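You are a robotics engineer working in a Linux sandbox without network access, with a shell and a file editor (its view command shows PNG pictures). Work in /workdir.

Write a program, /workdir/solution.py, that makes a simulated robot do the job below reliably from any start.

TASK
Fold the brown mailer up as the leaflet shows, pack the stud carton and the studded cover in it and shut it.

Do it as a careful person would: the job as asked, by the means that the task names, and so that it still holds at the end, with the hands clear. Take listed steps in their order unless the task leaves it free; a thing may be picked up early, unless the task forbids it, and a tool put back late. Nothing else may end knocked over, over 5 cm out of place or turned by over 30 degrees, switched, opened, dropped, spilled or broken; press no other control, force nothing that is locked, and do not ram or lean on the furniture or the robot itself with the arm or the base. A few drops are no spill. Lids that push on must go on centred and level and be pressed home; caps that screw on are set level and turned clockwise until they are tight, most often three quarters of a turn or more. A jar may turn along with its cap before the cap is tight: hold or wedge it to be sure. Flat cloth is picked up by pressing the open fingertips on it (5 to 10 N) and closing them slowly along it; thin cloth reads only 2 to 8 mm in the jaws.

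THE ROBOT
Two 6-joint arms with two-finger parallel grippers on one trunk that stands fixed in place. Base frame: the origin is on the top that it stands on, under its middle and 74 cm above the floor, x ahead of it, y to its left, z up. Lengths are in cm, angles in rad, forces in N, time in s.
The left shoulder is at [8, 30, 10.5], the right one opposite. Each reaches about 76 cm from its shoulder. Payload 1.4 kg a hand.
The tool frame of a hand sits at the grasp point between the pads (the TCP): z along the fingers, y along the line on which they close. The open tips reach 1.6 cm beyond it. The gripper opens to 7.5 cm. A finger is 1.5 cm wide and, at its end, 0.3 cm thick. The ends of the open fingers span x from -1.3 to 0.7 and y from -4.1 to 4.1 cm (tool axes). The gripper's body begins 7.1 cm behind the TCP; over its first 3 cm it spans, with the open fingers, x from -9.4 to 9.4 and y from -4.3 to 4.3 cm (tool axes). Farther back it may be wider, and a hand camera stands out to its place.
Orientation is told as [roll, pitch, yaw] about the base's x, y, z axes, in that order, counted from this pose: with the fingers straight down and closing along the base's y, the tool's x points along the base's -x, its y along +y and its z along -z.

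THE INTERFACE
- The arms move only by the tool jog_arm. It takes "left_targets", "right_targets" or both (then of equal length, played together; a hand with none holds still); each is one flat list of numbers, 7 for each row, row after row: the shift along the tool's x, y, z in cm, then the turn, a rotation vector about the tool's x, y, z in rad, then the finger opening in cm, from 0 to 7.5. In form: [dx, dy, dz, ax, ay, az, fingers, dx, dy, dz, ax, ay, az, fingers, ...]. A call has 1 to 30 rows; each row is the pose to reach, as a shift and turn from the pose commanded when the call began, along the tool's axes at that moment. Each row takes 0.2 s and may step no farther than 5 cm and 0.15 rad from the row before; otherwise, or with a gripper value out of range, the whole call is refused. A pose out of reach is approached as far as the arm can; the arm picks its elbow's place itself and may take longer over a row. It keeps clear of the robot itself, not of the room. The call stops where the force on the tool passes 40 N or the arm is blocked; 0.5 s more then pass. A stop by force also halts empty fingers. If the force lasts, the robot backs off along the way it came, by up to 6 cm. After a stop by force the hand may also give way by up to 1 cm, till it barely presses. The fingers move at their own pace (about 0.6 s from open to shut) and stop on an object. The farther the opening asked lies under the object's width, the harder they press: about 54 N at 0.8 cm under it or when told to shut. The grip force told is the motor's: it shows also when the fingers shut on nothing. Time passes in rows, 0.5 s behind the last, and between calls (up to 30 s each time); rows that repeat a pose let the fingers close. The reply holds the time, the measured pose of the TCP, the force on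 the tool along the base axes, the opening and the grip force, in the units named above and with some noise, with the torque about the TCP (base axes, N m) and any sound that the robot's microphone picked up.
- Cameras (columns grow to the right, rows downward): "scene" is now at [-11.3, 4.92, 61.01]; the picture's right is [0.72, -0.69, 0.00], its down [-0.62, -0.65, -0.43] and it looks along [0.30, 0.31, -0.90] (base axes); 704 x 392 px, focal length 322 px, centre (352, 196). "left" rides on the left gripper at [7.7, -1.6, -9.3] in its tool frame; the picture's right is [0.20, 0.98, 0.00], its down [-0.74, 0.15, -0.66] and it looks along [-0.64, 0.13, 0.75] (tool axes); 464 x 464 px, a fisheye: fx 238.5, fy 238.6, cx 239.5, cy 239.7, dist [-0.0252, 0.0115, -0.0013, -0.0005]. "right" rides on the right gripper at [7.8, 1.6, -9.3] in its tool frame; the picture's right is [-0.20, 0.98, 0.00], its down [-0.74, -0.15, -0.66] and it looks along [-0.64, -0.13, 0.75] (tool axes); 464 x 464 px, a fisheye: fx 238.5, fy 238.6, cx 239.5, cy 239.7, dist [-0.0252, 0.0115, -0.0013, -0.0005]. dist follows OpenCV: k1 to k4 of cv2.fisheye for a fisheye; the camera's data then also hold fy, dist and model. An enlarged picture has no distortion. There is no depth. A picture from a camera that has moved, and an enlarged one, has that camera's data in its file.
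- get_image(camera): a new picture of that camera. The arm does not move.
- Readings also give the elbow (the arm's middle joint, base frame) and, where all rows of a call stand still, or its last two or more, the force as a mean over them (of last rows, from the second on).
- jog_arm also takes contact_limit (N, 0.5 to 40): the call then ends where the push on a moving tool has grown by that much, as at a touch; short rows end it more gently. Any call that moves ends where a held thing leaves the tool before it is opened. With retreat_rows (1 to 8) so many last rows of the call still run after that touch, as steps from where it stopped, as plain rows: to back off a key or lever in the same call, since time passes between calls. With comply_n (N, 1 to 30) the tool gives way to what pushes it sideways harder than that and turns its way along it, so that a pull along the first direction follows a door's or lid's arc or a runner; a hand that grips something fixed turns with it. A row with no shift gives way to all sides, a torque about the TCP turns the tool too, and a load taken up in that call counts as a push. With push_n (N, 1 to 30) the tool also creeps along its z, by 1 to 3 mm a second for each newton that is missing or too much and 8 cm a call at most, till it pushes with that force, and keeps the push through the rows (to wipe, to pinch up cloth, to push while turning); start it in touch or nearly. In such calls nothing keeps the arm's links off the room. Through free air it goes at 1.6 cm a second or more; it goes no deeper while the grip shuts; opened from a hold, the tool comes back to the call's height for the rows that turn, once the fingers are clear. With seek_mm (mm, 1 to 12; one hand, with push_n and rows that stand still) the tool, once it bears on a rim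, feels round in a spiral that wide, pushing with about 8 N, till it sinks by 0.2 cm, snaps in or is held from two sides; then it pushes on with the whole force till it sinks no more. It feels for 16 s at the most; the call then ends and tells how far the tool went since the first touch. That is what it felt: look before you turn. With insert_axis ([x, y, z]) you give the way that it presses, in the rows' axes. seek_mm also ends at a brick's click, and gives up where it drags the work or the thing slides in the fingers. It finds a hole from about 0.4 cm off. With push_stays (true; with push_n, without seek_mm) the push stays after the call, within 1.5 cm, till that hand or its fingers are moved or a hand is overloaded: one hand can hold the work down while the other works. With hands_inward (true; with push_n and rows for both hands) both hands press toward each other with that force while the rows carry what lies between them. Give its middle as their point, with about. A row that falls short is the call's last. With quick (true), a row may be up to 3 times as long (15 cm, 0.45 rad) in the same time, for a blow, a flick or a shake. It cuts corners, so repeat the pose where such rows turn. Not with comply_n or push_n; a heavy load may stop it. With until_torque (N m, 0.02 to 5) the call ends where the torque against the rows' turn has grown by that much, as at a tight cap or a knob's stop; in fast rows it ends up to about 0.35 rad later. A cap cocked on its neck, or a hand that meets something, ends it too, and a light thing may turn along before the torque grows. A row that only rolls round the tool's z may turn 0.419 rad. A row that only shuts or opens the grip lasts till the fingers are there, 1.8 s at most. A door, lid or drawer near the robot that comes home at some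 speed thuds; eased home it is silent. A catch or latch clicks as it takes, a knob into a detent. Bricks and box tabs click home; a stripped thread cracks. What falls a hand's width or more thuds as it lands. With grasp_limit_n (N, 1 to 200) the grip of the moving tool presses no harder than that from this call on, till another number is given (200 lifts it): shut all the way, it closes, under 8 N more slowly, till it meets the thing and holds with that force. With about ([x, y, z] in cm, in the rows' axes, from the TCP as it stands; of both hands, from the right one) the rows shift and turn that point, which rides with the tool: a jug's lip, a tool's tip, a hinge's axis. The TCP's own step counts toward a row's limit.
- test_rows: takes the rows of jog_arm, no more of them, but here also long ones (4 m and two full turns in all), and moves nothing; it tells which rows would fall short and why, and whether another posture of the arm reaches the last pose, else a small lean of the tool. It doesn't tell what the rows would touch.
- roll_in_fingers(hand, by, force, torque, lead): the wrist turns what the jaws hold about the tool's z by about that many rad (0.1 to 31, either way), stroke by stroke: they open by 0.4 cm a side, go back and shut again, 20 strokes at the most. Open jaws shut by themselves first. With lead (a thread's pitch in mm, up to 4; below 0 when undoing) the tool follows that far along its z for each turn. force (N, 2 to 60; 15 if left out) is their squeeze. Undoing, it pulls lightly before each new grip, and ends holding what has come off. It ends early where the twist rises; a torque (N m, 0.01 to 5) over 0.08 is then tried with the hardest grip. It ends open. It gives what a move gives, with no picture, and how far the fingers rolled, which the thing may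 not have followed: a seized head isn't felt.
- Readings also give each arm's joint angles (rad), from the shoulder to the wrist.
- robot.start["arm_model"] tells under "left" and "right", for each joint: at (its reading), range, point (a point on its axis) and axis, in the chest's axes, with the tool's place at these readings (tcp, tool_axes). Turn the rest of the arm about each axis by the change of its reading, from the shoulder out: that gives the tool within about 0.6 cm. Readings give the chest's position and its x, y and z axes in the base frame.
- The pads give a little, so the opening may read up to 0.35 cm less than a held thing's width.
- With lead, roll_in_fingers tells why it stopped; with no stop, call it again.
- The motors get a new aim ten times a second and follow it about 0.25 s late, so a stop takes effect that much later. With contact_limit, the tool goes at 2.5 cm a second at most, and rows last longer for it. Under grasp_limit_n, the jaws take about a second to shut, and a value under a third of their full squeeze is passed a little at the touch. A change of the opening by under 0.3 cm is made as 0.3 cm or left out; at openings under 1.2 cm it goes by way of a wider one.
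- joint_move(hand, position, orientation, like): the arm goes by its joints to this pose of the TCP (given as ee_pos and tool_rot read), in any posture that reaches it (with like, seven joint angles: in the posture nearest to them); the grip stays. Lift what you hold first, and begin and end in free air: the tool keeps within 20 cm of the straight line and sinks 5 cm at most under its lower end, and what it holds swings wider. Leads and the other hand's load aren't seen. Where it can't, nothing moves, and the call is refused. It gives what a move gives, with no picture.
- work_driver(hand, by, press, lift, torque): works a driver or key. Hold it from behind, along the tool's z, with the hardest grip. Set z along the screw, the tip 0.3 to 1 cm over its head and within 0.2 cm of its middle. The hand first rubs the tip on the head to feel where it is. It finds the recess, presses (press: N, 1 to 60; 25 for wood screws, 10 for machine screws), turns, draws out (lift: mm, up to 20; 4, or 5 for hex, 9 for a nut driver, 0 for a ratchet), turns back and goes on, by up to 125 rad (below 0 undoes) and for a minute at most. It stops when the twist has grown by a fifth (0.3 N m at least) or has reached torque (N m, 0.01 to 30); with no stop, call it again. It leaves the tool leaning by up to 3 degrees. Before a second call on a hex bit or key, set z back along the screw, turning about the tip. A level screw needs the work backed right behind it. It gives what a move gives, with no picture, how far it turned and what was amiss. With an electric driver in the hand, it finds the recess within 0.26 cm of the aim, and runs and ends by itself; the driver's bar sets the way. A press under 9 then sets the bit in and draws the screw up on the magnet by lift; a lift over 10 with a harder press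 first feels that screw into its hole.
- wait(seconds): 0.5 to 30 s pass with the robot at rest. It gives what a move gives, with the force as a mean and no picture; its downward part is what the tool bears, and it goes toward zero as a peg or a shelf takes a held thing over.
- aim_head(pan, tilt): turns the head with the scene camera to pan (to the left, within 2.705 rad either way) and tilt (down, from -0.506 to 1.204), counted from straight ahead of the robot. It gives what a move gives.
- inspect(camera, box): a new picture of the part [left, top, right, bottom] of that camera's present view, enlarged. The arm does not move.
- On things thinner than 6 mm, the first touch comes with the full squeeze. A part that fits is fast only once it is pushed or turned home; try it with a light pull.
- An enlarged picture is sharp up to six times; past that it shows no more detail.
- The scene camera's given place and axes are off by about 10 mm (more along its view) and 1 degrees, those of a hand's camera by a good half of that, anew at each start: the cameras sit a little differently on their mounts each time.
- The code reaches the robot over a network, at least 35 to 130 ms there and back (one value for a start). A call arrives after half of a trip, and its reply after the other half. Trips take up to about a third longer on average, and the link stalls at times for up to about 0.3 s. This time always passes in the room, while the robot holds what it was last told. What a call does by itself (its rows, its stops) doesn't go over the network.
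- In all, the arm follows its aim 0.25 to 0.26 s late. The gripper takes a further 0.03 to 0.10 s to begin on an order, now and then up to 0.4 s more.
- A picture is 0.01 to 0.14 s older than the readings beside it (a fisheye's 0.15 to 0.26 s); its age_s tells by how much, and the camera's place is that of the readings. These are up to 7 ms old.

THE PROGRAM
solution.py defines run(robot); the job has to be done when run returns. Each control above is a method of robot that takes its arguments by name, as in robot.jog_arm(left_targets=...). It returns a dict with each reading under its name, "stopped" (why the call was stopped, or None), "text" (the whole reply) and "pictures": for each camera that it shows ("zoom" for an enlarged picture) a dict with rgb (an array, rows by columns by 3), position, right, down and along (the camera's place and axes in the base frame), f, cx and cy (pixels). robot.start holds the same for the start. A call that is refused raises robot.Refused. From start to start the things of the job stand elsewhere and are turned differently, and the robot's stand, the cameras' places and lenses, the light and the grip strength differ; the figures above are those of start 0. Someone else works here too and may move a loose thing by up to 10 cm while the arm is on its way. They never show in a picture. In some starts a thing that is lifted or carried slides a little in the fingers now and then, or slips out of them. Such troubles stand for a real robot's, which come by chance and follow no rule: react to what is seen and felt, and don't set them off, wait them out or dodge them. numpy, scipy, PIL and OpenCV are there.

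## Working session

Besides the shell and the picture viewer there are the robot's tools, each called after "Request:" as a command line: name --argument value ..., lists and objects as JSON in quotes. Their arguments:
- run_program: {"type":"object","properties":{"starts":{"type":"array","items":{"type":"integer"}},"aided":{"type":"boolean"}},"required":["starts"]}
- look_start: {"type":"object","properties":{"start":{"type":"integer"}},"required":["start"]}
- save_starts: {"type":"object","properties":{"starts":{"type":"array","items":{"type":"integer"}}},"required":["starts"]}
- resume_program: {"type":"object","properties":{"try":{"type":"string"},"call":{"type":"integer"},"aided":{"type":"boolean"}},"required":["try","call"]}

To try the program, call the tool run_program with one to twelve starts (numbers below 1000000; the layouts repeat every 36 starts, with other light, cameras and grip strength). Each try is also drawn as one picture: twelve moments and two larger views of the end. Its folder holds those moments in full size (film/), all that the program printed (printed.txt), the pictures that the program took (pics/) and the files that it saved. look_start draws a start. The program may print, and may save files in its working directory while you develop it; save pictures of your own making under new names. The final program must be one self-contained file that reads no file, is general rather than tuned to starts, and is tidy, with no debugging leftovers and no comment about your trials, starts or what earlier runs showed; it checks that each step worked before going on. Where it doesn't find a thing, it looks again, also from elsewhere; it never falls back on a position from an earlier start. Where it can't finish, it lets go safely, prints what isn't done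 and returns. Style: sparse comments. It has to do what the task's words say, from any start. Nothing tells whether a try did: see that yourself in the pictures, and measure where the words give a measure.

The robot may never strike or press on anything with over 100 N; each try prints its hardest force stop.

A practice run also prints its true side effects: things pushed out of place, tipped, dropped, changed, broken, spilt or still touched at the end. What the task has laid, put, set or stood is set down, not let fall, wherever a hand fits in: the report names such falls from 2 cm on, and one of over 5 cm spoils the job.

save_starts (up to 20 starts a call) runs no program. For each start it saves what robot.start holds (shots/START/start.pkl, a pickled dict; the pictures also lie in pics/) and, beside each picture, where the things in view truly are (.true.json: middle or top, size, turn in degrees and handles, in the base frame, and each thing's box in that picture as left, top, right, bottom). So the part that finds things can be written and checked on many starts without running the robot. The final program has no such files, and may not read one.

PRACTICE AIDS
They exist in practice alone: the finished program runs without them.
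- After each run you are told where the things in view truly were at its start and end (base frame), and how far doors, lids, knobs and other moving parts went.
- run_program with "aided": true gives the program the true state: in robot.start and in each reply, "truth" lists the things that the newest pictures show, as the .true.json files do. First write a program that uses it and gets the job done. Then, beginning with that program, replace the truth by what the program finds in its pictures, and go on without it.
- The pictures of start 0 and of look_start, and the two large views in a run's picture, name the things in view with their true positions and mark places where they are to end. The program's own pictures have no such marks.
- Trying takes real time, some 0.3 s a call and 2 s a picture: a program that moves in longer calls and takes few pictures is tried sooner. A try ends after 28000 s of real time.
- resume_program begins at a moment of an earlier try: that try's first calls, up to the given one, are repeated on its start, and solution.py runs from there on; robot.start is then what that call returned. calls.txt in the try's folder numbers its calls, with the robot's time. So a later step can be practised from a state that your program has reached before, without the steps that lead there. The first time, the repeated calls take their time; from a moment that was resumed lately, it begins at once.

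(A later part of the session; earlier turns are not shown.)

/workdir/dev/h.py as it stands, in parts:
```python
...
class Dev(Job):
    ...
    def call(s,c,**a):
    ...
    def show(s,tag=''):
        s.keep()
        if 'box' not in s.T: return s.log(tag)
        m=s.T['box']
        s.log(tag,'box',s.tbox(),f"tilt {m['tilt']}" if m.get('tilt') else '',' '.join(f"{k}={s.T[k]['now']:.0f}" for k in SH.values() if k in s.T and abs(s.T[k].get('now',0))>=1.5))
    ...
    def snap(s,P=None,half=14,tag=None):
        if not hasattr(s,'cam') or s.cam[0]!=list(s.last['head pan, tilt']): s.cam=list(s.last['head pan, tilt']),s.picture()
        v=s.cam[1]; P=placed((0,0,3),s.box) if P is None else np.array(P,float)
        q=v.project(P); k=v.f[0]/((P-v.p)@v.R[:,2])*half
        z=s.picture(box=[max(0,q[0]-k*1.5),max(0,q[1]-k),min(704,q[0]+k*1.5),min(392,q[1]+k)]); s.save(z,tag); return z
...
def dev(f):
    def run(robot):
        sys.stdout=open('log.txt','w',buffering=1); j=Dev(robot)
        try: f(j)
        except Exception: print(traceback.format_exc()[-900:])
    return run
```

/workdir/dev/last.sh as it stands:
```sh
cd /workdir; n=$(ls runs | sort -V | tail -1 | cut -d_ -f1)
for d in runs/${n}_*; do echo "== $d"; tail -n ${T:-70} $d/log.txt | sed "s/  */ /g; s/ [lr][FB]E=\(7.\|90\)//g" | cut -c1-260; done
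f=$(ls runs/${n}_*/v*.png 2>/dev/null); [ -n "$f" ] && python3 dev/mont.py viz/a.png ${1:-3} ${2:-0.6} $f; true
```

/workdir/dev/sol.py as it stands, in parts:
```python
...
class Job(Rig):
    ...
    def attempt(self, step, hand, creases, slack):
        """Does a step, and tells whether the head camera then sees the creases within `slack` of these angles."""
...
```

```bash
cd /workdir; cat src/40_job.py src/48_hold.py
```

```text
WORK_PLACE = vec(25.5, -2.5)
FRONT_PLACE = vec(25, -2, -8)
SIDE_PLACE = vec(27, -7, -8)
LID_PLACE = vec(28, -6, 6)
WORK_WIDTH = 25  # the box is folded to the right of this y
LEANS = (-30, -15, 0, 15, 27, 38)
PACKING_LEAN = 36  # keeps the hand off the upright lid


def upright(heading, lean=0.0, toward=0.0):
    """Fingers down with the camera looking along `heading`, the wrist leaning `lean` degrees `toward` a bearing."""
    return turn(np.radians(lean) * vec(-sin(toward), cos(toward), 0)) @ rz(heading) @ DOWN


def over(place, lean, z, opening=OPEN, step=1.5):
    """The pose that grips a thing lying at this place across its width, raised by z."""
    return vec(*place[:2], z), upright(place[2], lean, place[2] + 180), opening, step


def hand_hull(p, R):
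    corners = [(x, y * side, z) for x, y, z in [(0, 4.1, 0), (-4.8, 4.3, -4.2), (-9.5, 4.3, -6.8), (9.3, 3.6, -9.9)]
               for side in (1, -1)]
    return p + np.array(corners) @ R.T


def apart(a, b):
    """How far two places of the box differ, in cm at its ends."""
    return max(norm((a - b)[:2]), abs(wrap(a[2] - b[2])) / 4)


FRONT_GRIP = vec(-6.15, 6.5, 3.4), upright(-90, 25, 90)
SIDE_GRIP = vec(-2.1, 10.5, 4.1), upright(0, 47, 180)


class Job(Rig):
    def __init__(self, robot):
        super().__init__(robot)
        self.places = []     # where the flat blank has lain
        self.sightings = []  # (view, index into places, camera pose on the blank)
        self.box = None
        self.folds = {}      # crease angles by panel
        self.grips = {}      # where each hand holds the box
        self.locked = []     # the hands on whose side the wall is locked
        self.things = {}     # places of what is to be packed
        self.thwarted = []   # grips on things that the arm could not carry through
        self.doubted = None  # the place at which a hand camera last missed a thing
        self.unfinished = "laying the flat mailer ready"
        self.table = None    # x of its far edge, y of its left edge

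    def obstacles(self):
        balls = [np.zeros((1, 4))] + [lifted(placed([(-2, 0, 0), (2, 0, 0)], at), 3.3) for at in self.things.values()]
        if self.box is not None:
            frames = panel_frames(self.box, self.folds)
            balls += [lifted(points @ frames[name][0].T + frames[name][1], 0.2) for name, points in PANEL_POINTS.items()]
        return np.vstack(balls)

    def rest_pose(self, arm):
        return vec(26, 46 * arm.side, 13), upright(20 * arm.side), OPEN

    def note_blank(self, view):
        sighting = sight_blank(view, self.places[-1])
        if sighting:
            self.sightings.append((view, len(self.places) - 1, sighting))
        return sighting is not None

    def calibrate(self):
        """Fits the arms, the cameras and the blank's places to all sightings of the flat blank."""
        prior = np.r_[Arm.PRIOR, Arm.PRIOR, self.HEAD_PRIOR]

        def misses(x):
            self.left.fit, self.right.fit, self.head_fit = np.split(x[:42] * prior, [18, 36])
            self.places = list(x[42:].reshape(-1, 3).copy())
            out = [x[:42]]
            for view, index, (p, R, weight) in self.sightings:
                place = self.places[index]
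                at, At = self.camera_pose(view)
                back = rz(-place[2])
                out.append(weight @ np.r_[back @ (at - vec(*place[:2], 0)) - p, turn_of(back @ At @ R.T)])
            return np.concatenate(out)

        guess = np.r_[np.r_[self.left.fit, self.right.fit, self.head_fit] / prior, np.ravel(self.places)]
        self.res = misses(least_squares(misses, guess, loss="soft_l1", f_scale=2, ftol=1e-3, max_nfev=12).x)
        self.box = self.places[-1]

    def locate_blank(self):
        """Finds the flat blank with the head camera, near its last place first."""
        spots = [vec(20, 25, 0), vec(20, -25, 0), vec(30, 0, 0), vec(15, 55, 0), vec(15, -55, 0)]
        if self.box is not None:
            spots.insert(0, placed((6, 0, 0), self.box))
        views = []
        for spot in spots:
            views.append(self.aim(spot))
            score, place = find_blank(views)
            self.log("blank", score, place)
            if score > 0.8:
                self.places.append(place)
                if sum(self.note_blank(view) for view in views):
                    return self.calibrate()
                self.places.pop()
        raise Failed("the flat mailer was not found")

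    def rest(self, *arms):
        self.swing({arm: self.rest_pose(arm) for arm in arms or self.arms})

    def survey(self, arm, count):
        """Looks at the flat blank with a hand camera from varied postures."""
        random, middle = np.random.default_rng(len(self.sightings)), placed((4, 0, 0), self.box)
        for _ in range(3000):
            p = middle + random.uniform([-12, -30, 7], [16, 30, 14])
            R = upright(bearing(middle - p) + random.uniform(-50, 50), random.uniform(0, 55), random.uniform(0, 360))
            eye, sight = p + R @ [7.5, 0, -11], R @ [-0.64, 0, 0.77]
            if unit(middle - eye) @ sight < cos(30) or not 15 < norm(p - arm.base) < 42:
                continue
            q, miss = arm.solve(p, R)
            if miss > 0.05 or not 0.5 < np.abs(q - arm.q).max() < 1.8:
                continue
            swept = np.vstack([hand_hull(*arm.pose(x)) for x in np.linspace(arm.q, q, 8)])
            if swept[:, 2].min() < 4.5 or swept[:, 0].min() < 9 or norm((swept - arm.base)[:, :2]).min() < 10:
                continue
            self.swing({arm: (p, R, OPEN)})
            self.call("wait", seconds=0.5)
            self.note_blank(self.picture(arm.name))
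            count -= 1
            if not count:
                break
        self.rest(arm)

    def look(self, *guesses):
        """Follows the box with the head camera. Each guess holds creases as they may be now, the likeliest first."""
        def fit(guess, spin):
            folds = {**self.folds, **guess}
            loose = {name: 6 for name in ("front", "back", "lid", "flap") if name in folds} | dict.fromkeys(guess, 40)
            misfit, *state = fit_box(view, clear, self.box + spin * UP, folds, loose)
            return misfit * (1.5 if spin else 1) + 0.003 * guesses.index(guess), *state

        middle = placed((4, 0, 2), self.box)
        if norm(middle - self.gaze) > 12:
            self.aim(middle)
        view = self.close_up(middle, 34)
        clear = view.clear_of(np.vstack([self.left.balls(), self.right.balls(), FOOT_BALLS]))
        self.seen = view, clear
        fits, guesses = [], guesses or [{}]
        for spin in (0, 40, -40, 80, -80):
            fits += [fit(guess, spin) for guess in guesses]
            misfit, place, folds = min(fits, key=lambda result: result[0])
            if misfit < 0.1:
                break
        self.box, self.folds = vec(*place[:2], wrap(place[2])), folds
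        for arm in self.grips:
            self.note_grip(arm)
        return misfit

    def note_grip(self, arm, press=0.0):
        (p, R), mirror = arm.pose(), np.diag([1.0, arm.side, 1.0])
        back = mirror @ rz(-self.box[2])
        self.grips[arm] = back @ (p - vec(*self.box[:2], press)), back @ R @ mirror

    def unmoved(self):
        """Looks whether the box still lies where it was."""
        before = self.box, self.folds
        self.look()
        if apart(self.box, before[0]) > 1.1:
            return False
        self.box, self.folds = before
        return True

    def measure(self, count):
        """Calibrates both arms on the flat blank."""
        for _ in range(3):
            self.locate_blank()
            kept = len(self.sightings)
            for arm in self.arms:
                self.survey(arm, count)
            if self.unmoved():
                return self.calibrate()
            del self.sightings[kept:]
        raise Failed("the mailer does not stay in its place")

    def clearance(self, points):
        """How far each point lies beside all that is on the table."""
        balls = self.obstacles()
        return (cdist(np.array(points)[:, :2], balls[:, :2]) - balls[:, 3]).min(1)

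    def feel_edge(self, axis, near, far, lanes):
        """Finds where the table ends along x or y, by light taps in the freest of the lanes."""
        def spot(value, lane):
            return vec(value, lane, 0) if axis == 0 else vec(lane, value, 0)

        lane = max(lanes, key=lambda lane: self.clearance([spot(v, lane) for v in np.linspace(near + 2, far, 9)]).min())
        arm = self.left if spot(near, lane)[1] > 0 else self.right

        def at(value, z, step=1.5):
            heading = bearing(spot(value, lane) - arm.base)
            return spot(value, lane) + z * UP, upright(heading, 25 * (axis == 0), heading + 180), 0, step

        self.swing({arm: at((near + far) / 2, 5)})
        while far - near > 1:
            value = (near + far) / 2
            if self.clearance([spot(value, lane)])[0] < 1:
                near = value
                continue
            self.go({arm: [at(value, 4), at(value, 1.3), at(value, -1.2, TOUCH)]})
            self.rep(arm)
            near, far = (near, value) if self.where(arm)[0][2] < -0.7 else (value, far)
            self.go({arm: [at(value, 4)]})
        self.rest(arm)
        return near - 0.5

    def drag(self, touches, goal):
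        """Slides the blank to a place, pressing lightly on it at {arm: point of the blank}."""
        def at(arm, place, by, step=1.5):
            p = placed(touches[arm], place)
            return p + by, upright(0.7 * bearing(p - arm.base)), 0, step

        self.swing({arm: at(arm, self.box, 5 * UP) for arm in touches})
        self.go({arm: [at(arm, self.box, 1.3 * UP), at(arm, self.box, -0.7 * UP, TOUCH)] for arm in touches})
        lead = {arm: (self.where(arm)[0][2] - 0.85) * UP for arm in touches}
        count = int(norm((goal - self.box) * [1, 1, 0.26]) / 4) + 2
        for place in [*np.linspace(self.box, goal, count)[1:], goal]:
            self.go({arm: [at(arm, place, lead[arm])] for arm in touches})
            for arm in touches:  # friction makes the soft arms trail
                short = placed(touches[arm], place) - self.where(arm)[0]
                lead[arm] = np.clip(lead[arm] + 0.8 * short * [1, 1, 0], -4, 4)
            self.log('   ', place, self.tbox(), *lead.values(), *(self.last[a.name + '_ft_force'][2] for a in touches))
        self.go({arm: [at(arm, goal, 0.3 * lead[arm]), at(arm, goal, 5 * UP)] for arm in touches})
        self.box = 0.25 * self.box + 0.75 * goal
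        self.rest(*touches)
        self.look()

    def square_blank(self, goal):
        """Brings the blank between the arms, lid away. Strokes overshoot by what the fingers bend."""
        spots = [vec(x, y, 0) * side for x, y in [(9.3, 12.3), (0, 14.5), (-9.3, 12.3)] for side in (1, -1)]
        for _ in range(16):
            x, y, yaw = self.box
            swing = wrap(-yaw - 100) + 100
            shift = goal - self.box[:2]
            if norm(shift) < 1.3 and abs(swing) < 5:
                return
            if norm(shift) > 5:
                shift[1] *= shift[0] < 4  # first out from the leaflet's foot
                self.drag({self.left if y > 0 else self.right: (4, 0, 0)}, self.box + [*(shift + unit(shift)), 0])
                continue
            swing = np.clip(1.1 * swing + np.clip(swing, -3, 3), -100, 100)
            spot = min(spots, key=lambda p: abs(wrap(bearing(p) + yaw + 0.2 * swing - 90)))
            begin = wrap(bearing(spot) + yaw - 90)
            self.drag({arm: arm.side * spot for arm in self.arms},
                      self.box + [*(shift + 0.5 * unit(shift)), np.clip(swing, -72 - begin, 72 - begin)])
        raise Failed("the mailer could not be laid square")

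    def on(self, arm, point, axes, opening=0.0, step=1.5, finger=0):
        """A pose told for the left hand in the box's frame, mirrored for the right hand.

        With `finger` (1 or -1) the point is the tip of the finger on that side of the tool's y.
        """
        mirror, spin = np.diag([1.0, arm.side, 1.0]), rz(self.box[2])
        middle = vec(*point) - finger * opening / 2 * axes[:, 1]
        return placed(mirror @ middle, self.box), spin @ mirror @ axes @ mirror, opening, step

    def holding(self, arm, opening=0.0, by=(0, 0, 0), roll=0.0, pitch=0.0, step=1.0):
        """The pose of a hand that holds the box, shifted `by`.

        `roll` lifts the box's other end; `pitch` turns the front wall inward about its crease.
        """
        (point, axes), tilt, pivot = self.grips[arm], rx(-roll) @ ry(pitch), vec(-6.15, 10.8, 0)
        return self.on(arm, pivot + tilt @ (point - pivot) + by, tilt @ axes, opening, step)

    def check_grip(self, *arms):
        if not all(0.1 < self.gap(arm) < 1.5 for arm in arms):
            raise Lost("the card is not in the jaws")

    def approach(self, goals):
        """Swings up to the box and makes sure that it is still there."""
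        self.swing(goals)
        self.check_grip(*self.grips)
        if not self.grips and not self.unmoved():
            raise Lost("the box was moved")

    def leave(self, arm, by):
        self.go({arm: [self.shifted(arm, rz(self.box[2]) @ (vec(*by) * [1, arm.side, 1]))]}, step=2.5)
        self.rest(arm)

    def wall_grip(self, arm):
        """The poses by which an arm takes its rolled side wall, or else the front wall."""
        point, axes = SIDE_GRIP if arm in self.locked else FRONT_GRIP
        above = point + (-0.8, -6 * axes[1, 2], 6)
        return self.on(arm, above, axes, 5), self.on(arm, point, axes, 5), self.on(arm, point, axes, 0, 0.4)

    def take(self, arm):
        above, *way = self.wall_grip(arm)
        self.approach({arm: above})
        self.go({arm: way}, hold=2)
        self.tip(arm, 0, "held")
        self.check_grip(arm)
        self.note_grip(arm, press=0.3)
        self.folds["front"] = 90

    def let_go(self, arm):
        self.go({arm: [self.holding(arm, 4), self.holding(arm, 4, (-1, 1, 6.5), step=2)]})
        del self.grips[arm]
        self.rest(arm)

    def carry(self, arm, goal):
        for _ in range(3):
            way = []
            for self.box in np.linspace(self.box, goal, 4)[1:]:
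                way.append(self.holding(arm))
            self.go({arm: way})
            self.check_grip(arm)
            self.look()
            if apart(self.box, goal) < 1.5:
                return
        raise Lost("the box does not follow the hand")

    def bring(self, arm, goal):
        """Carries the box to a place, where this arm alone keeps hold of it."""
        def reach(a):
            return min(self.margin(a, pose) for pose in self.wall_grip(a))

        other = self.other(arm)
        if other in self.grips:
            self.let_go(other)
            self.look()
        if arm not in self.grips:
            if reach(arm) < min(0, reach(other)):
                self.lay(other, vec(27, 0, 0), 0)
            self.take(arm)
        self.carry(arm, goal)

    def lay(self, arm, goal, within):
        """Leaves the box near a place, with both hands off it."""
        if apart(self.box, goal) > within:
            self.bring(arm, goal)
        for holder in list(self.grips):
            self.let_go(holder)
        self.look()
```

```bash
cd /workdir; cat src/50_fold.py src/45_pack.py
```

```text
    def clasp(self, arm, name, point, heading, folds, opening=0.0, step=1.0, flip=1):
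        """The pose with the jaws on both faces of a panel, one pad against its outer face."""
        R, t = panel_frames((0, 0, 0), folds)[name]
        along = vec(cos(heading), sin(heading), 0)
        axes = R @ np.c_[flip * np.cross(UP, along), flip * UP, along]
        return self.on(arm, R @ vec(*point, THICK / 2) + t, axes, opening, step, -flip)

    def raise_front(self, hand):
        """Tips the blank over the table's edge to get hold of the front wall, and stands that wall up."""
        def wall(angle, opening=0.0, shift=(0, 0, 0), step=1.0):
            p, *rest = self.clasp(hand, "front", (-8.6, 6.5), -30, {"front": angle}, opening, step)
            return p + rz(self.box[2]) @ shift, *rest

        def flap(z, step=2.5):
            return self.on(helper, (27, 1, z), upright(50, 45, 145), 0, step)

        helper = self.other(hand)
        self.square_blank(vec(min(0.6 * self.table[0] + 4.5, 33), -1))
        dip = np.interp(self.table[0] - self.box[0], (9, 18), (4, 2.8)) * (1 - self.folds.get("front", 0) / 45)
        self.mark("square")
        self.approach({helper: flap(4), hand: wall(66, OPEN, (-5.9, 0, 1.6))})
        self.go({hand: [wall(66, OPEN, (-5.9, 0, -1.55))], helper: [flap(1)]})
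        self.go({helper: [flap(-dip, 0.3)]})
        self.show("tipped")
        self.go({hand: [wall(50, OPEN, (-1.7, 0, -1.1), 0.6), wall(42, OPEN, (-0.7, 0, -1), 0.5)]})
        self.tip(hand, -1, "in")
        self.go({hand: [wall(42, 3, (-0.7, 0, -1), 0.5), wall(42, 1.8, (-0.7, 0, -0.7), 0.5)]}, hold=1)
        self.go({hand: [wall(42, 0, (-0.7, 0, 0), 0.5)], helper: [flap(0, 0.6), flap(5)]}, hold=2)
        self.tip(hand, 0, "gripped")
        self.check_grip(hand)
        self.rest(helper)
        way = [wall(angle) for angle in (55, 70, 85)]
        self.box = FRONT_PLACE
        self.go({hand: way + [wall(angle) for angle in (100, 115, 130, 140)]})
        self.call("wait", seconds=6)
        self.tip(hand, 0, "over")
        self.go({hand: [wall(120), wall(100), wall(80, shift=(0, 0, -1))]})
        self.note_grip(hand)
        self.folds["front"] = 70
        self.let_go(hand)

    def crease_front(self, hand):
        """Bends the front wall far over, so that it springs back upright."""
        self.bring(hand, FRONT_PLACE)
        self.box = FRONT_PLACE
        self.go({hand: [self.holding(hand, by=0.2 * UP, pitch=pitch) for pitch in (15, 30, 45, 58)]})
        self.call("wait", seconds=6)
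        self.tip(hand, 0, "over")
        self.go({hand: [self.holding(hand, pitch=pitch) for pitch in (35, 15, 0)]})
        self.check_grip(hand)

    def raise_back(self, hand):
        """Lifts one side of the blank to get hold of a back ear, and creases the back wall by that ear."""
        def wall(angle, bend, z, opening=0.0, out=0.0, step=1.0):
            p, *rest = self.clasp(hand, ear, (9.3, 14.2), -114, {"back": angle, ear: bend}, opening, step, flip=-1)
            return p + rz(self.box[2]) @ vec(0.4 * out, out, z), *rest

        ear, holder = ("back ear", 1), self.other(hand)
        self.bring(holder, vec(27, -9.5, 8))
        self.approach({hand: wall(0, 42, 2, opening=6, out=7)})
        self.go({holder: [self.holding(holder, by=0.6 * UP, roll=9, step=0.3)], hand: [wall(0, 38, -1.2, opening=6, out=7)]})
        self.tip(hand, 1, "lifted")
        self.go({hand: [wall(0, 38, -1.2, opening=6, step=0.6)]})
        self.tip(hand, 1, "forked")
        self.go({holder: [self.holding(holder, step=0.3)], hand: [wall(0, 38, 0, opening=4, step=0.3)]})
        self.go({hand: [wall(0, 38, 0.3, step=0.3)]}, hold=3)
        self.tip(hand, 0, "gripped")
        self.check_grip(hand, holder)
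        self.go({hand: [wall(35, 30, 1.5)]})
        self.show("35")
        self.folds["back"] = 35
        self.let_go(holder)
        for key in [(65, 22, 2.3), (90, 0, 2.6), (115, -24, 1.6), (132, -24, 0.5), (148, -22, 0.3)]:
            self.go({hand: [wall(*key)]})
            self.tip(hand, 0, key)
            self.check_grip(hand)
        self.call("wait", seconds=6)
        self.go({hand: [wall(130, -24, 0.3), wall(112, -24, 0.5), wall(98, -22, 0.8)]})
        self.go({hand: [self.shifted(hand, 0, 4)]})
        self.folds["back"] = 82
        self.leave(hand, (2, 4, 4))

    def fold_ears(self, hand):
        sweeps = {("back ear", 8.6): {-35: (45, 37, 84), 60: (48, 40, 82), 145: (53, 47, 100)},
                  ("front ear", -8.6): {-35: (-7, 35, 142), 60: (11, 38, 140), 145: (20, 38, 112)}}
        self.bring(self.other(hand), vec(27, -7, -8) if hand is self.left else vec(28.5, 2, 15))
        for (kind, x), postures in sweeps.items():
            def at(angle, up=0.0, step=1.0):
                R, t = panel_frames((0, 0, 0), {**self.folds, (kind, 1): angle})[kind, 1]
                return self.on(hand, R @ vec(x, 14.3, -0.5) + t + up * vec(0, 0.7, 1),
                               upright(*between(angle, postures)), 0, step)

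            self.approach({hand: at(-35, 4)})
            self.go({hand: [at(angle) for angle in np.linspace(-35, 157, 11)]})
            self.call("wait", seconds=5)
            self.tip(hand, 0, kind)
            self.go({hand: [at(110), at(85), at(60, 1), at(60, 5, 2)]})
            self.check_grip(*self.grips)
            self.folds[kind, hand.side] = 76
        self.rest(hand)

    def beside(self, hand, y, z, lean, opening=0.0, step=1.0):
        """The pose with the outer fingertip at this height beside the box, the jaws across the side wall."""
        return self.on(hand, (-0.8, y, z), rx(-lean) @ ry(-np.interp(y, (11, 21), (36, 12))) @ DOWN, opening, step, 1)

    def raise_side(self, hand):
        """Tilts the box to get a finger under a side wall, and stands that wall up."""
        holder, at = self.other(hand), partial(self.beside, hand)
        self.bring(holder, SIDE_PLACE * [1, hand.side, hand.side])
        self.approach({hand: at(26, 3.5, 48)})
        self.go({holder: [self.holding(holder, roll=11, step=0.3)]})
        self.go({hand: [at(24.5, 1.2, 48), at(21.2, 1.2, 48)]})
        self.go({hand: [at(19.8, 4.4, 48)], holder: [self.holding(holder, pitch=-8, step=0.3)]})
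        self.tip(hand, 1, "under")
        self.check_grip(holder)
        self.go({hand: [at(19.3, 5, 50, 3.3)]})
        self.trace(hand, [at(17.3, 4.7, 52, 6), at(14, 4.9, 52, 6), at(11.3, 4.6, 52, 6)], 1)
        self.tip(hand, 1, "up")
        self.call("wait", seconds=3)
        self.go({hand: [at(23, 5, 52, 6)], holder: [self.holding(holder)]})
        self.folds.update({("outer", hand.side): 50, ("top", hand.side): 25})
        self.rest(hand)

    def back_ear(self, hand, back, bend=93, opening=0.0, up=0.0, step=1.0):
        """The pose that holds a back ear from above, with the back wall and the ear at these angles."""
        R, t = panel_frames((0, 0, 0), {"back": back, ("back ear", 1): bend})["back ear", 1]
        axes = ry(90 - back) @ rz(bend - 90) @ upright(0, 50, 180)
        return self.on(hand, R @ vec(9 + up, 13.6 + 0.3 * up, THICK / 2) + t, axes, opening, step)

    def right_back(self, hand):
        """Changes over to a back ear and holds the sagging back wall upright by it, for the side wall to close."""
        ear = partial(self.back_ear, hand, self.folds["back"])
        self.let_go(hand)
        self.swing({hand: ear(80, 4, 7)})
        self.go({hand: [ear(80, 4), ear(80, step=0.4)]}, hold=2)
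        self.check_grip(hand)
        self.go({hand: [ear(), self.back_ear(hand, 86)]})
        self.tip(hand, 0, "ear")
        self.note_grip(hand)

    def roll_side(self, hand):
        """One finger holds the outer wall upright, the other rolls the inner wall over, and both press it home."""
        helper, at = self.other(hand), partial(self.beside, hand)
        self.bring(helper, SIDE_PLACE * [1, hand.side, hand.side])
        self.approach({hand: at(24, 3.3, 52, 3.3)})
        self.clicks = 0
        self.trace(hand, [at(18.5, 3.3, 52, 3.3), at(14.5, 3.5, 52, 6), at(11.3, 4.6, 52, 6)], 1)
        self.tip(hand, 1, "up")
        self.go({hand: [at(11, 4.5, 33, 5.7, 0.5)]})
        self.tip(hand, 1, "caged")
        if not self.locked:
            self.right_back(helper)
        self.go({hand: [at(11.1, 4.5, 14, 5.6, 0.5), at(11.1, 3.3, 4, 4.7, 0.5)]})
        self.tip(hand, 1, "backed")
        if not self.locked:
            self.go({helper: [self.back_ear(helper, 90)]})
        self.go({hand: [at(11.1, 2.2, 0, 3.5, 0.3)]})
        self.call("wait", seconds=6)
        self.tip(hand, 1, "low")
        self.go({hand: [at(11.1, 1.4, 0, 2.3, 0.3), at(10.5, 1.5, 0, 0, 0.3)]}, hold=4)
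        if self.gap(hand) > 1:
            self.call("wait", seconds=2)
        self.tip(hand, 1, "squeezed")
        if not 0.6 < self.gap(hand) < 1.3:
            raise Lost("the inner wall was not caught")
        self.grips[hand] = vec(-0.8, 10.5, 3.8), upright(0, 36, 180)
        self.seat_tabs(hand)
        self.locked.append(hand)
        self.folds.update({(kind, hand.side): 90 for kind in ("outer", "top", "inner", "front ear", "back ear")}, back=89)
        self.go({hand: [self.holding(hand)]}, hold=2)
        self.let_go(helper)

    def seat_tabs(self, hand):
        """Slides the lightly shut jaws down the doubled wall till its tabs click into the floor."""
        light = 0.8
        for _ in range(8):
            self.go({hand: [self.shifted(hand, 0, 1.3), self.holding(hand, 1.3, step=0.5)]}, hold=1)
            if self.clicks:
                return
            self.go({hand: [self.holding(hand, light)]}, hold=3)
            squeeze = self.last[hand.name + "_finger_force"]
            self.tip(hand, 0, f"light {light:.2f} {squeeze}")
            self.go({hand: [self.holding(hand, light, (-0.7, 0.3, -4.2), step=0.25)]}, hold=2)
            self.tip(hand, 0, f"slid {self.clicks}")
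            self.go({hand: [self.holding(hand, light, -2.2 * UP)]})
            light += np.clip((squeeze - 9) / 100, -0.1, 0.1)
        raise Failed("the tabs did not click home")

    def spot_thing(self, name, view):
        score, place = find_thing(view, name, *(((22, 20), (28, 60)) if view.camera == "scene" else (view.p, (18, 18))))
        if score > 0.45 and view.camera == "scene":
            score, place = find_thing(self.close_up(vec(*place[:2], 1), 11), name, place, (3, 3))
        self.log(name, view.camera, round(score, 2), place, self.miss(name, place))
        expected = name in self.things and norm((place - self.things[name])[:2]) < 2.5
        if score < (0.56 if expected else 0.66):
            return False
        self.things[name] = place
        return True

    def locate_thing(self, name):
        """Finds a thing, where it was last first. The left arm, which may hide it, moves between the looks."""
        searches = [[vec(18, 35, 0), vec(20, -15, 0), vec(4, 55, 0)]]
        if name in self.things:
            searches.insert(0, [self.things[name] * [1, 1, 0]])
        for spots in searches:
            for x, y, heading in [(26, 46, 20), (32, 22, -10), (14, 60, 60), (20, 42, 40), (12, 47, 70)]:
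                self.swing({self.left: (vec(x, y, 13), upright(heading), OPEN)})
                if (any(self.spot_thing(name, self.aim(spot)) for spot in spots)
                        or self.spot_thing(name, self.picture("left"))):
                    return self.rest()
        raise Failed(f"the {name} was not found")

    def margin(self, arm, pose):
        """How well a pose keeps from the arm's limits, its own base, the trunk and the leaflet."""
        q, miss = arm.solve(*pose[:2])
        balls = arm.balls(q, OPEN)
        hand, own = balls[:36], np.vstack([balls[36:43], [[*arm.base[:2], 3, 4.5]]])
        return min(4 - 20 * miss, 1 + 10 * np.abs(q - arm.limits).min(),
                   (cdist(hand[:, :3], own[:, :3]) - own[:, 3] - hand[:, 3:]).min() - 1,
                   (norm(balls[:, :2]) - balls[:, 3]).min() - TRUNK_RADIUS - 1,
                   (balls[:, 0] + 7 + 0.3 * balls[:, 2] - balls[:, 3]).min())

    def ease(self, arm, name, place, lean):
        """The least margin of a grip on a thing at this place, its yaw being the hand's heading."""
        hand = arm.balls(arm.solve(*over(place, lean, 0)[:2])[0], OPEN)[:36]
        gaps = [(cdist(hand[:, :3], footprint(other, at)) - hand[:, 3:]).min() + 1
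                for other, at in self.things.items() if other != name]
        return min(gaps + [self.margin(arm, over(place, lean, z)) for z in (0, 6)])

    def grips_on(self, name, arms, leans):
        """The ways to grip a thing, the best first: margin, arm, turn against the thing's yaw, and lean."""
        ways = [(min(3, self.ease(arm, name, self.things[name] + flip * UP, lean))
                 - 2 * self.thwarted.count((name, arm, lean)), arm, flip, lean)
                for arm in arms for flip in (0, 180) for lean in leans]
        return sorted(ways, key=lambda way: 0.01 * abs(way[3]) - min(way[0], 3 if way[1] is self.left else 0.8))

    def pick(self, arm, name, flip, lean):
        """Takes a thing after a last look from the hand, and returns where it lay."""
        place = self.things[name] + flip * UP
        self.swing({arm: over(place, lean, 6)})
        self.call("wait", seconds=0.5)
        view = self.picture(arm.name)
        score, seen = find_thing(view, name, place, (4, 4))
        self.log("hand", name, score, seen, self.miss(name, seen)); self.save(view)
        along, across, twist = (seen - place) @ rz(place[2])
        if score > 0.55 and abs(along) < 1.8 and abs(across) < 1.5 and abs(wrap(twist, 180)) < 10:
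            place = place + rz(place[2]) @ vec(0.3 * along, 0.8 * across, 0.5 * wrap(twist, 180))
        elif self.doubted is None or norm(place[:2] - self.doubted) > 0.7:
            self.doubted = place[:2]
            raise Lost(f"the {name} was moved")
        self.trace(arm, [over(place, lean, 4), over(place, lean, 2.8), over(place, lean, 0.1, step=0.6)], 1)
        self.go({arm: [self.shifted(arm, 0, 0)]}, hold=4, grasp_limit_n=25)
        self.rep(arm)
        if not self.holds(arm, name):
            raise Lost(f"the {name} is not in the jaws")
        return place

    def holds(self, arm, name):
        return arm.opening == 0 and abs(self.gap(arm) - THINGS[name][1]) < 0.7

    def haul(self, arm, name, lean, begin, end):
        """Carries a thing low over the table, on an arc round the arm's base."""
        def polar(place):
            out = place[:2] - arm.base[:2]
            return norm(out), bearing(out), wrap(place[2] - bearing(out))

        def arc(bulge):
            stations = np.linspace(polar(begin), polar(end), 8) + np.outer(sin(np.linspace(0, 180, 8)), (bulge, 0, 0))
            return [arm.base + [r * cos(angle), r * sin(angle), angle + roll] for r, angle, roll in stations]

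        def safety(place):
            return min(2, self.margin(arm, over(place, lean, 2)), *(1 + 0.3 * (self.table - place[:2])))

        places = max(map(arc, (0, -3, 3, -6, 6, -9, 9)), key=lambda way: min(map(safety, way[1:-1])))
        others = [at[:2] for other, at in self.things.items() if other != name]
        z = 3.3 if cdist(np.array(places)[:, :2], others).min() < 10 else 1.7
        self.go({arm: [over(place, lean, z, 0, 2.5) for place in places]}, loaded=True)

    def set_down(self, arm, name, place, lean, floor):
        self.trace(arm, [over(place, lean, floor + 1.2, 0), over(place, lean, floor - 0.2, 0, TOUCH)], 1, loaded=True)
        self.rep(arm)
        if not self.holds(arm, name):
            raise Lost(f"the {name} slipped out")
        self.things[name], self.thwarted = place, []

    def readiness(self, name, place, lean=PACKING_LEAN):
        """How well the left hand can take a thing from this place."""
        return max(self.ease(self.left, name, place + flip * UP, lean) for flip in (0, 180))

    def free_place(self, arm, name, lean, least_y):
        """Where this grip can leave a thing for the left hand to take: beyond least_y, or between the arms."""
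        handy, then = (vec(30, least_y + 12), PACKING_LEAN) if arm is self.left else (vec(22, 3), 0)
        spots = np.mgrid[9:min(34, self.table[0] - 3):1.5, handy[1] - 9:self.table[1] - 2:1.5].reshape(2, -1).T
        present = self.things.pop(name)
        best = 0, None
        for spot in sorted(spots, key=lambda spot: norm(spot - handy))[:200]:
            for place in (vec(*spot, yaw) for yaw in range(-180, 180, 15)):
                points = footprint(name, place)
                if points[:, 1].min() > handy[1] - 11.5 and self.clearance(points).min() > 2:
                    if (ease := self.ease(arm, name, place, lean) + 0.7) > max(1.5, best[0]):
                        best = max(best, (min(ease, max(0.1, self.readiness(name, place, then))), place), key=lambda b: b[0])
            if best[0] > 2:
                break
        self.things[name] = present
        return best[1]

    def shift(self, name, least_y):
        """Moves a thing toward the left side, as far as one hand can."""
        for margin, arm, flip, lean in self.grips_on(name, self.arms, LEANS)[:8]:
            goal = self.free_place(arm, name, lean, least_y) if margin > -1.5 else None
            if goal is not None:
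                self.log("park", name, arm.name, margin, flip, lean, goal)
                return self.transfer(arm, name, flip, lean, goal)
        raise Failed(f"there is no way to move the {name}")

    def park(self, name):
        """Gets a thing out of the area where the box is folded."""
        for _ in range(8):
            if footprint(name, self.things[name])[:, 1].min() > WORK_WIDTH:
                return
            self.shift(name, WORK_WIDTH)
            self.locate_thing(name)
        raise Failed(f"the {name} could not be moved aside")

    def transfer(self, arm, name, flip, lean, goal, gate=None):
        """Moves a thing to the goal, from the gate on over the box's wall. Ends at rest, whatever came of it."""
        def over_box():
            return gate is not None and norm((arm.pose()[0] - self.box)[:2]) < 17

        try:
            self.haul(arm, name, lean, self.pick(arm, name, flip, lean), goal if gate is None else gate)
            if gate is not None:
                self.go({arm: [over(gate, lean, 8, 0, 2.5), over(goal, lean, 8, 0, 2.5)]}, loaded=True)
            self.set_down(arm, name, goal, lean, 0 if gate is None else THICK)
        except Failed as failure:
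            self.log("LOST", failure)
            if not isinstance(failure, Lost):
                self.thwarted.append((name, arm, lean))
            if self.holds(arm, name):
                if over_box():
                    self.go({arm: [self.raised(arm, 8), over(gate, lean, 8, 0)]})
                self.go({arm: [self.raised(arm, 1.2), (*self.raised(arm, 0), TOUCH)]})
        self.go({arm: [self.shifted(arm, 0, max(self.gap(arm), THINGS[name][1] + 1.2))]}, hold=2)
        with suppress(Failed):
            self.go({arm: [self.raised(arm, 9 if over_box() else 6)]}, grasp_limit_n=200)
            if over_box():
                self.go({arm: [over(gate, lean, 9, arm.opening, 2.5)]})
        self.rest(arm)

    def packed(self, name):
        corners = (footprint(name, self.things[name]) - self.box) @ rz(self.box[2])
        return np.all(np.abs(corners[:, :2]) < (5.7, 9.2))

    def pack(self, name, y):
        for _ in range(8):
            self.lay(self.right, vec(28, -4, 0), 4)
            self.locate_thing(name)
            if self.packed(name):
                return
            margin, _, flip, _ = self.grips_on(name, [self.left], [PACKING_LEAN])[0]
            if margin < 1 and norm((self.things[name] - self.box)[:2]) > 12:
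                self.shift(name, 14)
                continue
            goal, gate = (placed((0.3, side, 0), self.box) + self.box[2] * UP for side in (y, 18.5))
            self.transfer(self.left, name, flip, PACKING_LEAN, goal, gate)
        raise Failed(f"the {name} could not be packed")
```

```bash
cd /workdir; time python dev/t_lid.py 2>&1 | cut -c1-220
```

```text
0.45 (0, 0) 0.5 1.7 0.33 0/98 0/95 0/113 1/127 5/128 12/131 31/130 48/128 57/128 67/128 76/126 85/94 87/92 slid 0.5
0.45 (0.6, 0.6) 0.5 1.7 0.33 0/103 0/102 0/122 0/138 2/138 7/140 21/141 49/137 57/137 67/138 77/139 88/91 85/94 slid 0.0
0.45 (-0.6, -0.6) 0.5 1.7 0.33 0/92 0/87 3/103 4/117 7/118 16/120 39/115 51/112 60/105 66/101 74/100 84/95 85/93 slid 1.5
0.45 (0.6, -0.6) 0.5 1.7 0.33 0/90 0/87 0/106 0/121 3/123 8/127 21/129 44/125 55/125 63/124 73/121 82/96 84/94 slid 1.8
0.45 (-0.6, 0.6) 0.5 1.7 0.33 0/104 0/100 4/118 4/132 6/133 16/134 45/130 52/128 61/128 70/128 77/127 89/90 90/89 slid -0.2
0.72 (0, 0) 0.5 1.7 0.33 0/98 0/95 0/113 1/127 5/128 12/131 31/130 48/128 57/128 67/128 76/127 85/94 87/92 slid 0.3
0.72 (0.6, 0.6) 0.5 1.7 0.33 0/104 0/103 0/122 0/137 2/138 8/139 22/140 48/137 57/137 67/138 77/139 89/91 85/94 slid 0.0
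0.72 (-0.6, -0.6) 0.5 1.7 0.33 0/92 0/86 3/102 4/117 7/119 16/120 37/116 51/113 59/109 66/101 74/100 84/95 85/93 slid 1.6
0.72 (0.6, -0.6) 0.5 1.7 0.33 0/90 0/88 0/106 0/121 3/123 8/127 21/129 42/126 55/126 63/125 73/123 82/96 83/95 slid 1.5
0.72 (-0.6, 0.6) 0.5 1.7 0.33 0/104 0/98 4/117 4/131 6/133 16/134 43/131 52/129 61/129 70/128 77/127 89/90 90/89 slid -0.5
1.2 (0, 0) 0.5 1.7 0.33 0/99 0/94 0/112 1/127 5/128 12/131 31/130 48/128 57/128 67/128 76/126 85/94 86/92 slid 0.0
1.2 (0.6, 0.6) 0.5 1.7 0.33 0/105 0/103 0/122 0/136 2/137 8/139 23/140 46/138 57/137 68/138 78/139 88/91 85/93 slid -0.2
1.2 (-0.6, -0.6) 0.5 1.7 0.33 0/93 0/83 3/101 4/117 7/119 16/120 37/116 51/113 59/110 65/105 74/100 84/95 85/93 slid 1.5
1.2 (0.6, -0.6) 0.5 1.7 0.33 0/91 0/88 0/106 0/121 3/122 8/127 22/129 42/126 55/126 63/125 73/124 82/96 83/95 slid 1.2
1.2 (-0.6, 0.6) 0.5 1.7 0.33 0/105 0/96 4/116 5/131 6/132 16/134 42/131 52/129 61/129 70/128 77/127 89/90 90/89 slid -0.9
0.72 (0, 0) 0.3 1.7 0.2 0/98 0/95 2/113 2/126 7/127 17/128 35/128 49/128 57/127 66/126 76/124 87/92 85/94 slid 0.5
0.72 (0, 0) 0.5 1 0 2/102 3/99 6/116 7/129 16/128 27/129 38/130 46/130 55/129 64/128 75/127 89/91 89/91 slid 0.4
0.72 (0, 0) 0.5 3 0.05 0/91 4/85 7/102 8/116 17/111 50/102 66/93 61/78 65/73 69/71 77/69 85/62 50/65 slid 3.8
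real	0m47.881s
user	0m47.752s
sys	0m0.127s
```

```bash
cd /workdir; cat > solution.py <<'E'
import sys; sys.path.insert(0,'/workdir/dev')
from h import *
def main(j):
    j.folds['lid']=0; j.verbose=1
    j.unfinished='tuck'
    print(j.attempt(j.shut_lid,j.left,{"lid":86,"flap":93},14))
    j.verbose=0
    if j.folds['lid']>70:
        print(j.attempt(j.press_lid,j.left,{"lid":91},10))
        j.call('wait',seconds=20); j.snap(); j.show('end')
run=dev(main)
E
cat dev/v.sh; ls runs | tail -3
```

```text
T=${T:-140} bash /workdir/dev/last.sh ${1:-4} ${2:-0.4} | sed 's/ moved \[[^]]*\]//; s/ [lr]OW=90//g; s/ [lr]IW=\(99\|10[01]\)//g; s/ [lr][FB]E=8.//g; s/\[ /[/g' | grep -av 'Traceback\|h.py"\|try: f(j)\|\^\^' | cut -c1-190
085_start4
086_start4
087_start4
```

Request:
resume_program --try "085_start4" --call 480 --aided true

```text
start 4: the program ran to its end; ended at 1063 s after 30 calls; force stops 0; side effects: none; picture: runs/088_start4/film.png
truly, at the start (base frame, cm): brown mailer middle [22.8, 8.7, 0.2], turned 63.0 degrees; stud carton middle [27.4, 37.9, 1.0], turned -33.0 degrees; brown mailer inside top [22.4, 8.9, 0.3], turned 63.0 degrees; studded cover middle [10.5, 47.9, 0.9], turned 165.0 degrees; brown mailer right inner wall middle [32.2, 27.0, 0.2], turned to 0.0 degrees (shut 90.0, open 0.0); brown mailer right wall top middle [30.7, 24.1, 0.2], turned to 0.0 degrees (shut 90.0, open 0.0); brown mailer right outer wall middle [29.1, 21.1, 0.2], turned to 0.0 degrees (shut 90.0, open 0.0); brown mailer right front ear middle [36.9, 16.3, 0.2], turned to -0.0 degrees (shut 90.0, open 0.0); brown mailer right back ear middle [20.7, 24.6, 0.2], turned to 0.0 degrees (shut 90.0, open 0.0); brown mailer front wall middle [31.0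, 4.5, 0.2], turned to 0.0 degrees (shut 90.0, open 0.0); brown mailer left front ear middle [24.8, -7.2, 0.2], turned to -0.0 degrees (shut 90.0, open 0.0); brown mailer right lid wing middle [11.9, 27.7, 0.2], turned to 0.0 degrees (shut 90.0, open 0.0); brown mailer back wall middle [14.6, 12.9, 0.2], turned to -0.0 degrees (shut 90.0, open 0.0); brown mailer left inner wall middle [13.4, -9.7, 0.2], turned to 0.0 degrees (shut 90.0, open 0.0); brown mailer left wall top middle [14.9, -6.7, 0.2], turned to 0.0 degrees (shut 90.0, open 0.0); brown mailer left outer wall middle [16.5, -3.7, 0.2], turned to 0.0 degrees (shut 90.0, open 0.0)
truly, at the end (base frame, cm): brown mailer middle [28.7, -6.2, 0.2], turned -84.0 degrees; brown mailer right wall top middle [29.8, -16.6, 6.3], turned to 81.1 degrees (shut 90.0, open 0.0); brown mailer right outer wall middle [29.8, -17.0, 3.2], turned to 89.6 degrees (shut 90.0, open 0.0); brown mailer right inner wall middle [29.8, -16.3, 3.4], turned to 98.2 degrees (shut 90.0, open 0.0); brown mailer right lid wing middle [29.7, -15.9, 3.8], turned to 89.0 degrees (shut 90.0, open 0.0); brown mailer lid middle [28.7, -6.2, 6.0], turned to 91.0 degrees (shut 90.0, open 0.0); brown mailer front wall middle [22.5, -6.8, 3.2], turned to 89.2 degrees (shut 90.0, open 0.0); brown mailer tuck flap middle [22.8, -6.8, 3.1], turned to 88.6 degrees (shut 90.0, open 0.0); brown mailer left wall top middle [27.6, 4.3, 6.3], turned to 80.9 degrees (shut 90.0, open 0.0); brown mailer left outer wall middle [27.6, 4.6, 3.2], turned to 89.6 degrees (shut 90.0, open 0.0); brown mailer left inner wall middle [27.6, 3.9, 3.4], turned to 98.3 degrees (shut 90.0, open 0.0); brown mailer back wall middle [34.8, -5.5, 3.2], turned to 91.2 degrees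 (shut 90.0, open 0.0); brown mailer left lid wing middle [27.7, 3.5, 3.8], turned to 89.0 degrees (shut 90.0, open 0.0)
truly, parts that move: brown mailer right inner wall turns from 90 (shut) to 0 (open) degrees: 0 at the start, 0 to 99.4 on the way, 98.2 at the end; brown mailer right wall top turns from 90 (shut) to 0 (open) degrees: 0 at the start, 0 to 81.1 on the way, 81.1 at the end; brown mailer right outer wall turns from 90 (shut) to 0 (open) degrees: 0 at the start, 0 to 90.3 on the way, 89.6 at the end; brown mailer right front ear turns from 90 (shut) to 0 (open) degrees: -0 at the start, -0 to -0 on the way, -0 at the end; brown mailer right back ear turns from 90 (shut) to 0 (open) degrees: 0 at the start, 0 to 0 on the way, 0 at the end; brown mailer front wall turns from 90 (shut) to 0 (open) degrees: 0 at the start, 0 to 89.6 on the way, 89.2 at the end; brown mailer left front ear turns from 90 (shut) to 0 (open) degrees: -0 at the start, -0 to -0 on the way, -0 at the end; brown mailer right lid wing turns from 90 (shut) to 0 (open) degrees: 0 at the start, 0 to 89 on the way, 89 at the end
```

```bash
cd /workdir; bash dev/v.sh | sed 's/ [lr]WT=8.//g; s/ [lr]IW=9.//g' | cut -c1-170
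```

```text
== runs/088_start4
nearest state /workdir/states/s4_974.5.pkl 974.6
[481] MARK begin tuck t=975 box [27.9 -6.8 5. ] FW=90 BW=91 lWG=85 rWG=84 FLAP=64
[482] . tip [-2.86 12.69 10.55] F[-0.4, 0.3, -2.9] op 3.96 box [27.9 -6.8 5. ] FW=90 BW=91 lWG=85 rWG=84 FLAP=64
[484] LOOK 0.013 err [0.31 -0.01 0.15] FW=90/90 BW=92/91 FLAP=64/64 LID=-0/-0 0.3s
[486] LOOK 0.011 err [0.27 -0. 0.14] FW=90/90 BW=92/91 FLAP=64/64 LID=-0/-0 0.3s
[487] . tip [7.52 0.36 18.75] F[2.9, -1.9, 4.6] op 5.29 box [27.9 -6.8 5. ] FW=90 BW=91 LID=8 lWG=85 rWG=84 FLAP=75
[488] . tip [5.63 0.58 15.57] F[-3.2, -0.6, 1.2] op 4.72 box [27.9 -6.8 5. ] FW=90 BW=91 LID=8 lWG=85 rWG=84 FLAP=77
[489] . tip [4.8 0.49 15.33] F[3.3, -0.8, 6.5] op 4.07 box [27.9 -6.8 5. ] FW=90 BW=91 LID=10 lWG=85 rWG=84 FLAP=97
[490] . tip [4.62 0.44 15.66] F[2.1, -0.4, 7.9] op 3.53 box [27.9 -6.8 5. ] FW=90 BW=91 LID=11 lWG=85 rWG=84 FLAP=108
[490] seated 1.5 tip [4.62 0.44 15.66] F[2.1, -0.4, 7.9] op 3.53 box [27.9 -6.8 5. ] FW=90 BW=91 LID=11 lWG=85 rWG=84 FLAP=108
[491] . tip [3.62 0.38 15.72] F[3.8, -1.2, 6.6] op 3.49 box [27.9 -6.8 5. ] FW=90 BW=91 LID=14 lWG=85 rWG=84 FLAP=107
[492] . tip [2.83 0.25 14.51] F[2.9, -1.4, 8.1] op 3.53 box [27.9 -6.9 5. ] FW=90 BW=91 LID=19 lWG=85 rWG=84 FLAP=124
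[493] . tip [1.8 0.28 13.8 ] F[1.5, -2.0, 6.6] op 3.53 box [27.9 -6.9 5. ] FW=90 BW=91 LID=27 lWG=85 rWG=84 FLAP=128
[494] . tip [0.39 0.53 12.95] F[0.9, -2.9, 6.4] op 3.53 box [27.9 -6.6 5. ] FW=90 BW=91 LID=37 lWG=87 rWG=87 FLAP=128
[495] . tip [-0.59 0.87 12.16] F[1.3, -3.2, 3.9] op 3.55 box [27.9 -6.4 5. ] FW=90 BW=91 LID=46 lWG=88 rWG=88 FLAP=127
[496] . tip [-1.59 1.01 10.86] F[0.4, -1.3, 5.6] op 3.56 box [27.9 -6.3 6. ] FW=90 BW=91 LID=57 lWG=88 rWG=88 FLAP=126
[497] . tip [-2.04 1.66 8.55] F[0.0, -1.6, 5.0] op 3.56 box [28.5 -5.6 5. ] FW=90 BW=91 LID=73 lWG=89 rWG=89 FLAP=123
[497] down tip [-2.04 1.66 8.55] F[0.0, -1.6, 5.0] op 3.56 box [28.5 -5.6 5. ] FW=90 BW=91 LID=73 lWG=89 rWG=89 FLAP=123
[498] . tip [-0.49 -0.3 7.83] F[1.2, 0.8, 4.4] op 6.52 box [28.7 -6.2 6. ] FW=89 BW=91 LID=77 lWG=89 rWG=89 FLAP=100
[499] pressed tip [-0.49 -0.3 7.83] F[1.1, 0.4, 4.6] op 6.52 box [28.7 -6.2 6. ] FW=89 BW=91 LID=77 lWG=89 rWG=89 FLAP=100
[500] . tip [0.61 0.93 23. ] F[-2.4, 2.1, -3.4] op 7.11 box [28.7 -6.2 6. ] FW=89 BW=91 LID=77 lWG=89 rWG=89 FLAP=100
[502] LOOK 0.019 err [0.21 0.12 0.33] FW=90/89 BW=94/91 FLAP=93/100 LID=86/77 0.9s
True
[502] MARK begin tuck t=1021 box [28.7 -6.2 6. ] FW=89 BW=91 LID=77 lWG=89 rWG=89 FLAP=100
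[504] LOOK 0.014 err [0.22 0.1 0.08] FW=90/89 BW=94/91 0.3s
[506] home tip [-3.97 0.13 5.76] F[0.0, -0.9, 4.5] op 0.0 box [28.7 -6.2 6. ] FW=89 BW=91 LID=91 lWG=89 rWG=89 FLAP=89
[509] LOOK 0.016 err [0.25 0.11 0.01] FW=90/89 BW=94/91 LID=91/91 0.8s
True
[511] end box [28.7 -6.2 6. ] FW=89 BW=91 LID=91 lWG=89 rWG=89 FLAP=89
```

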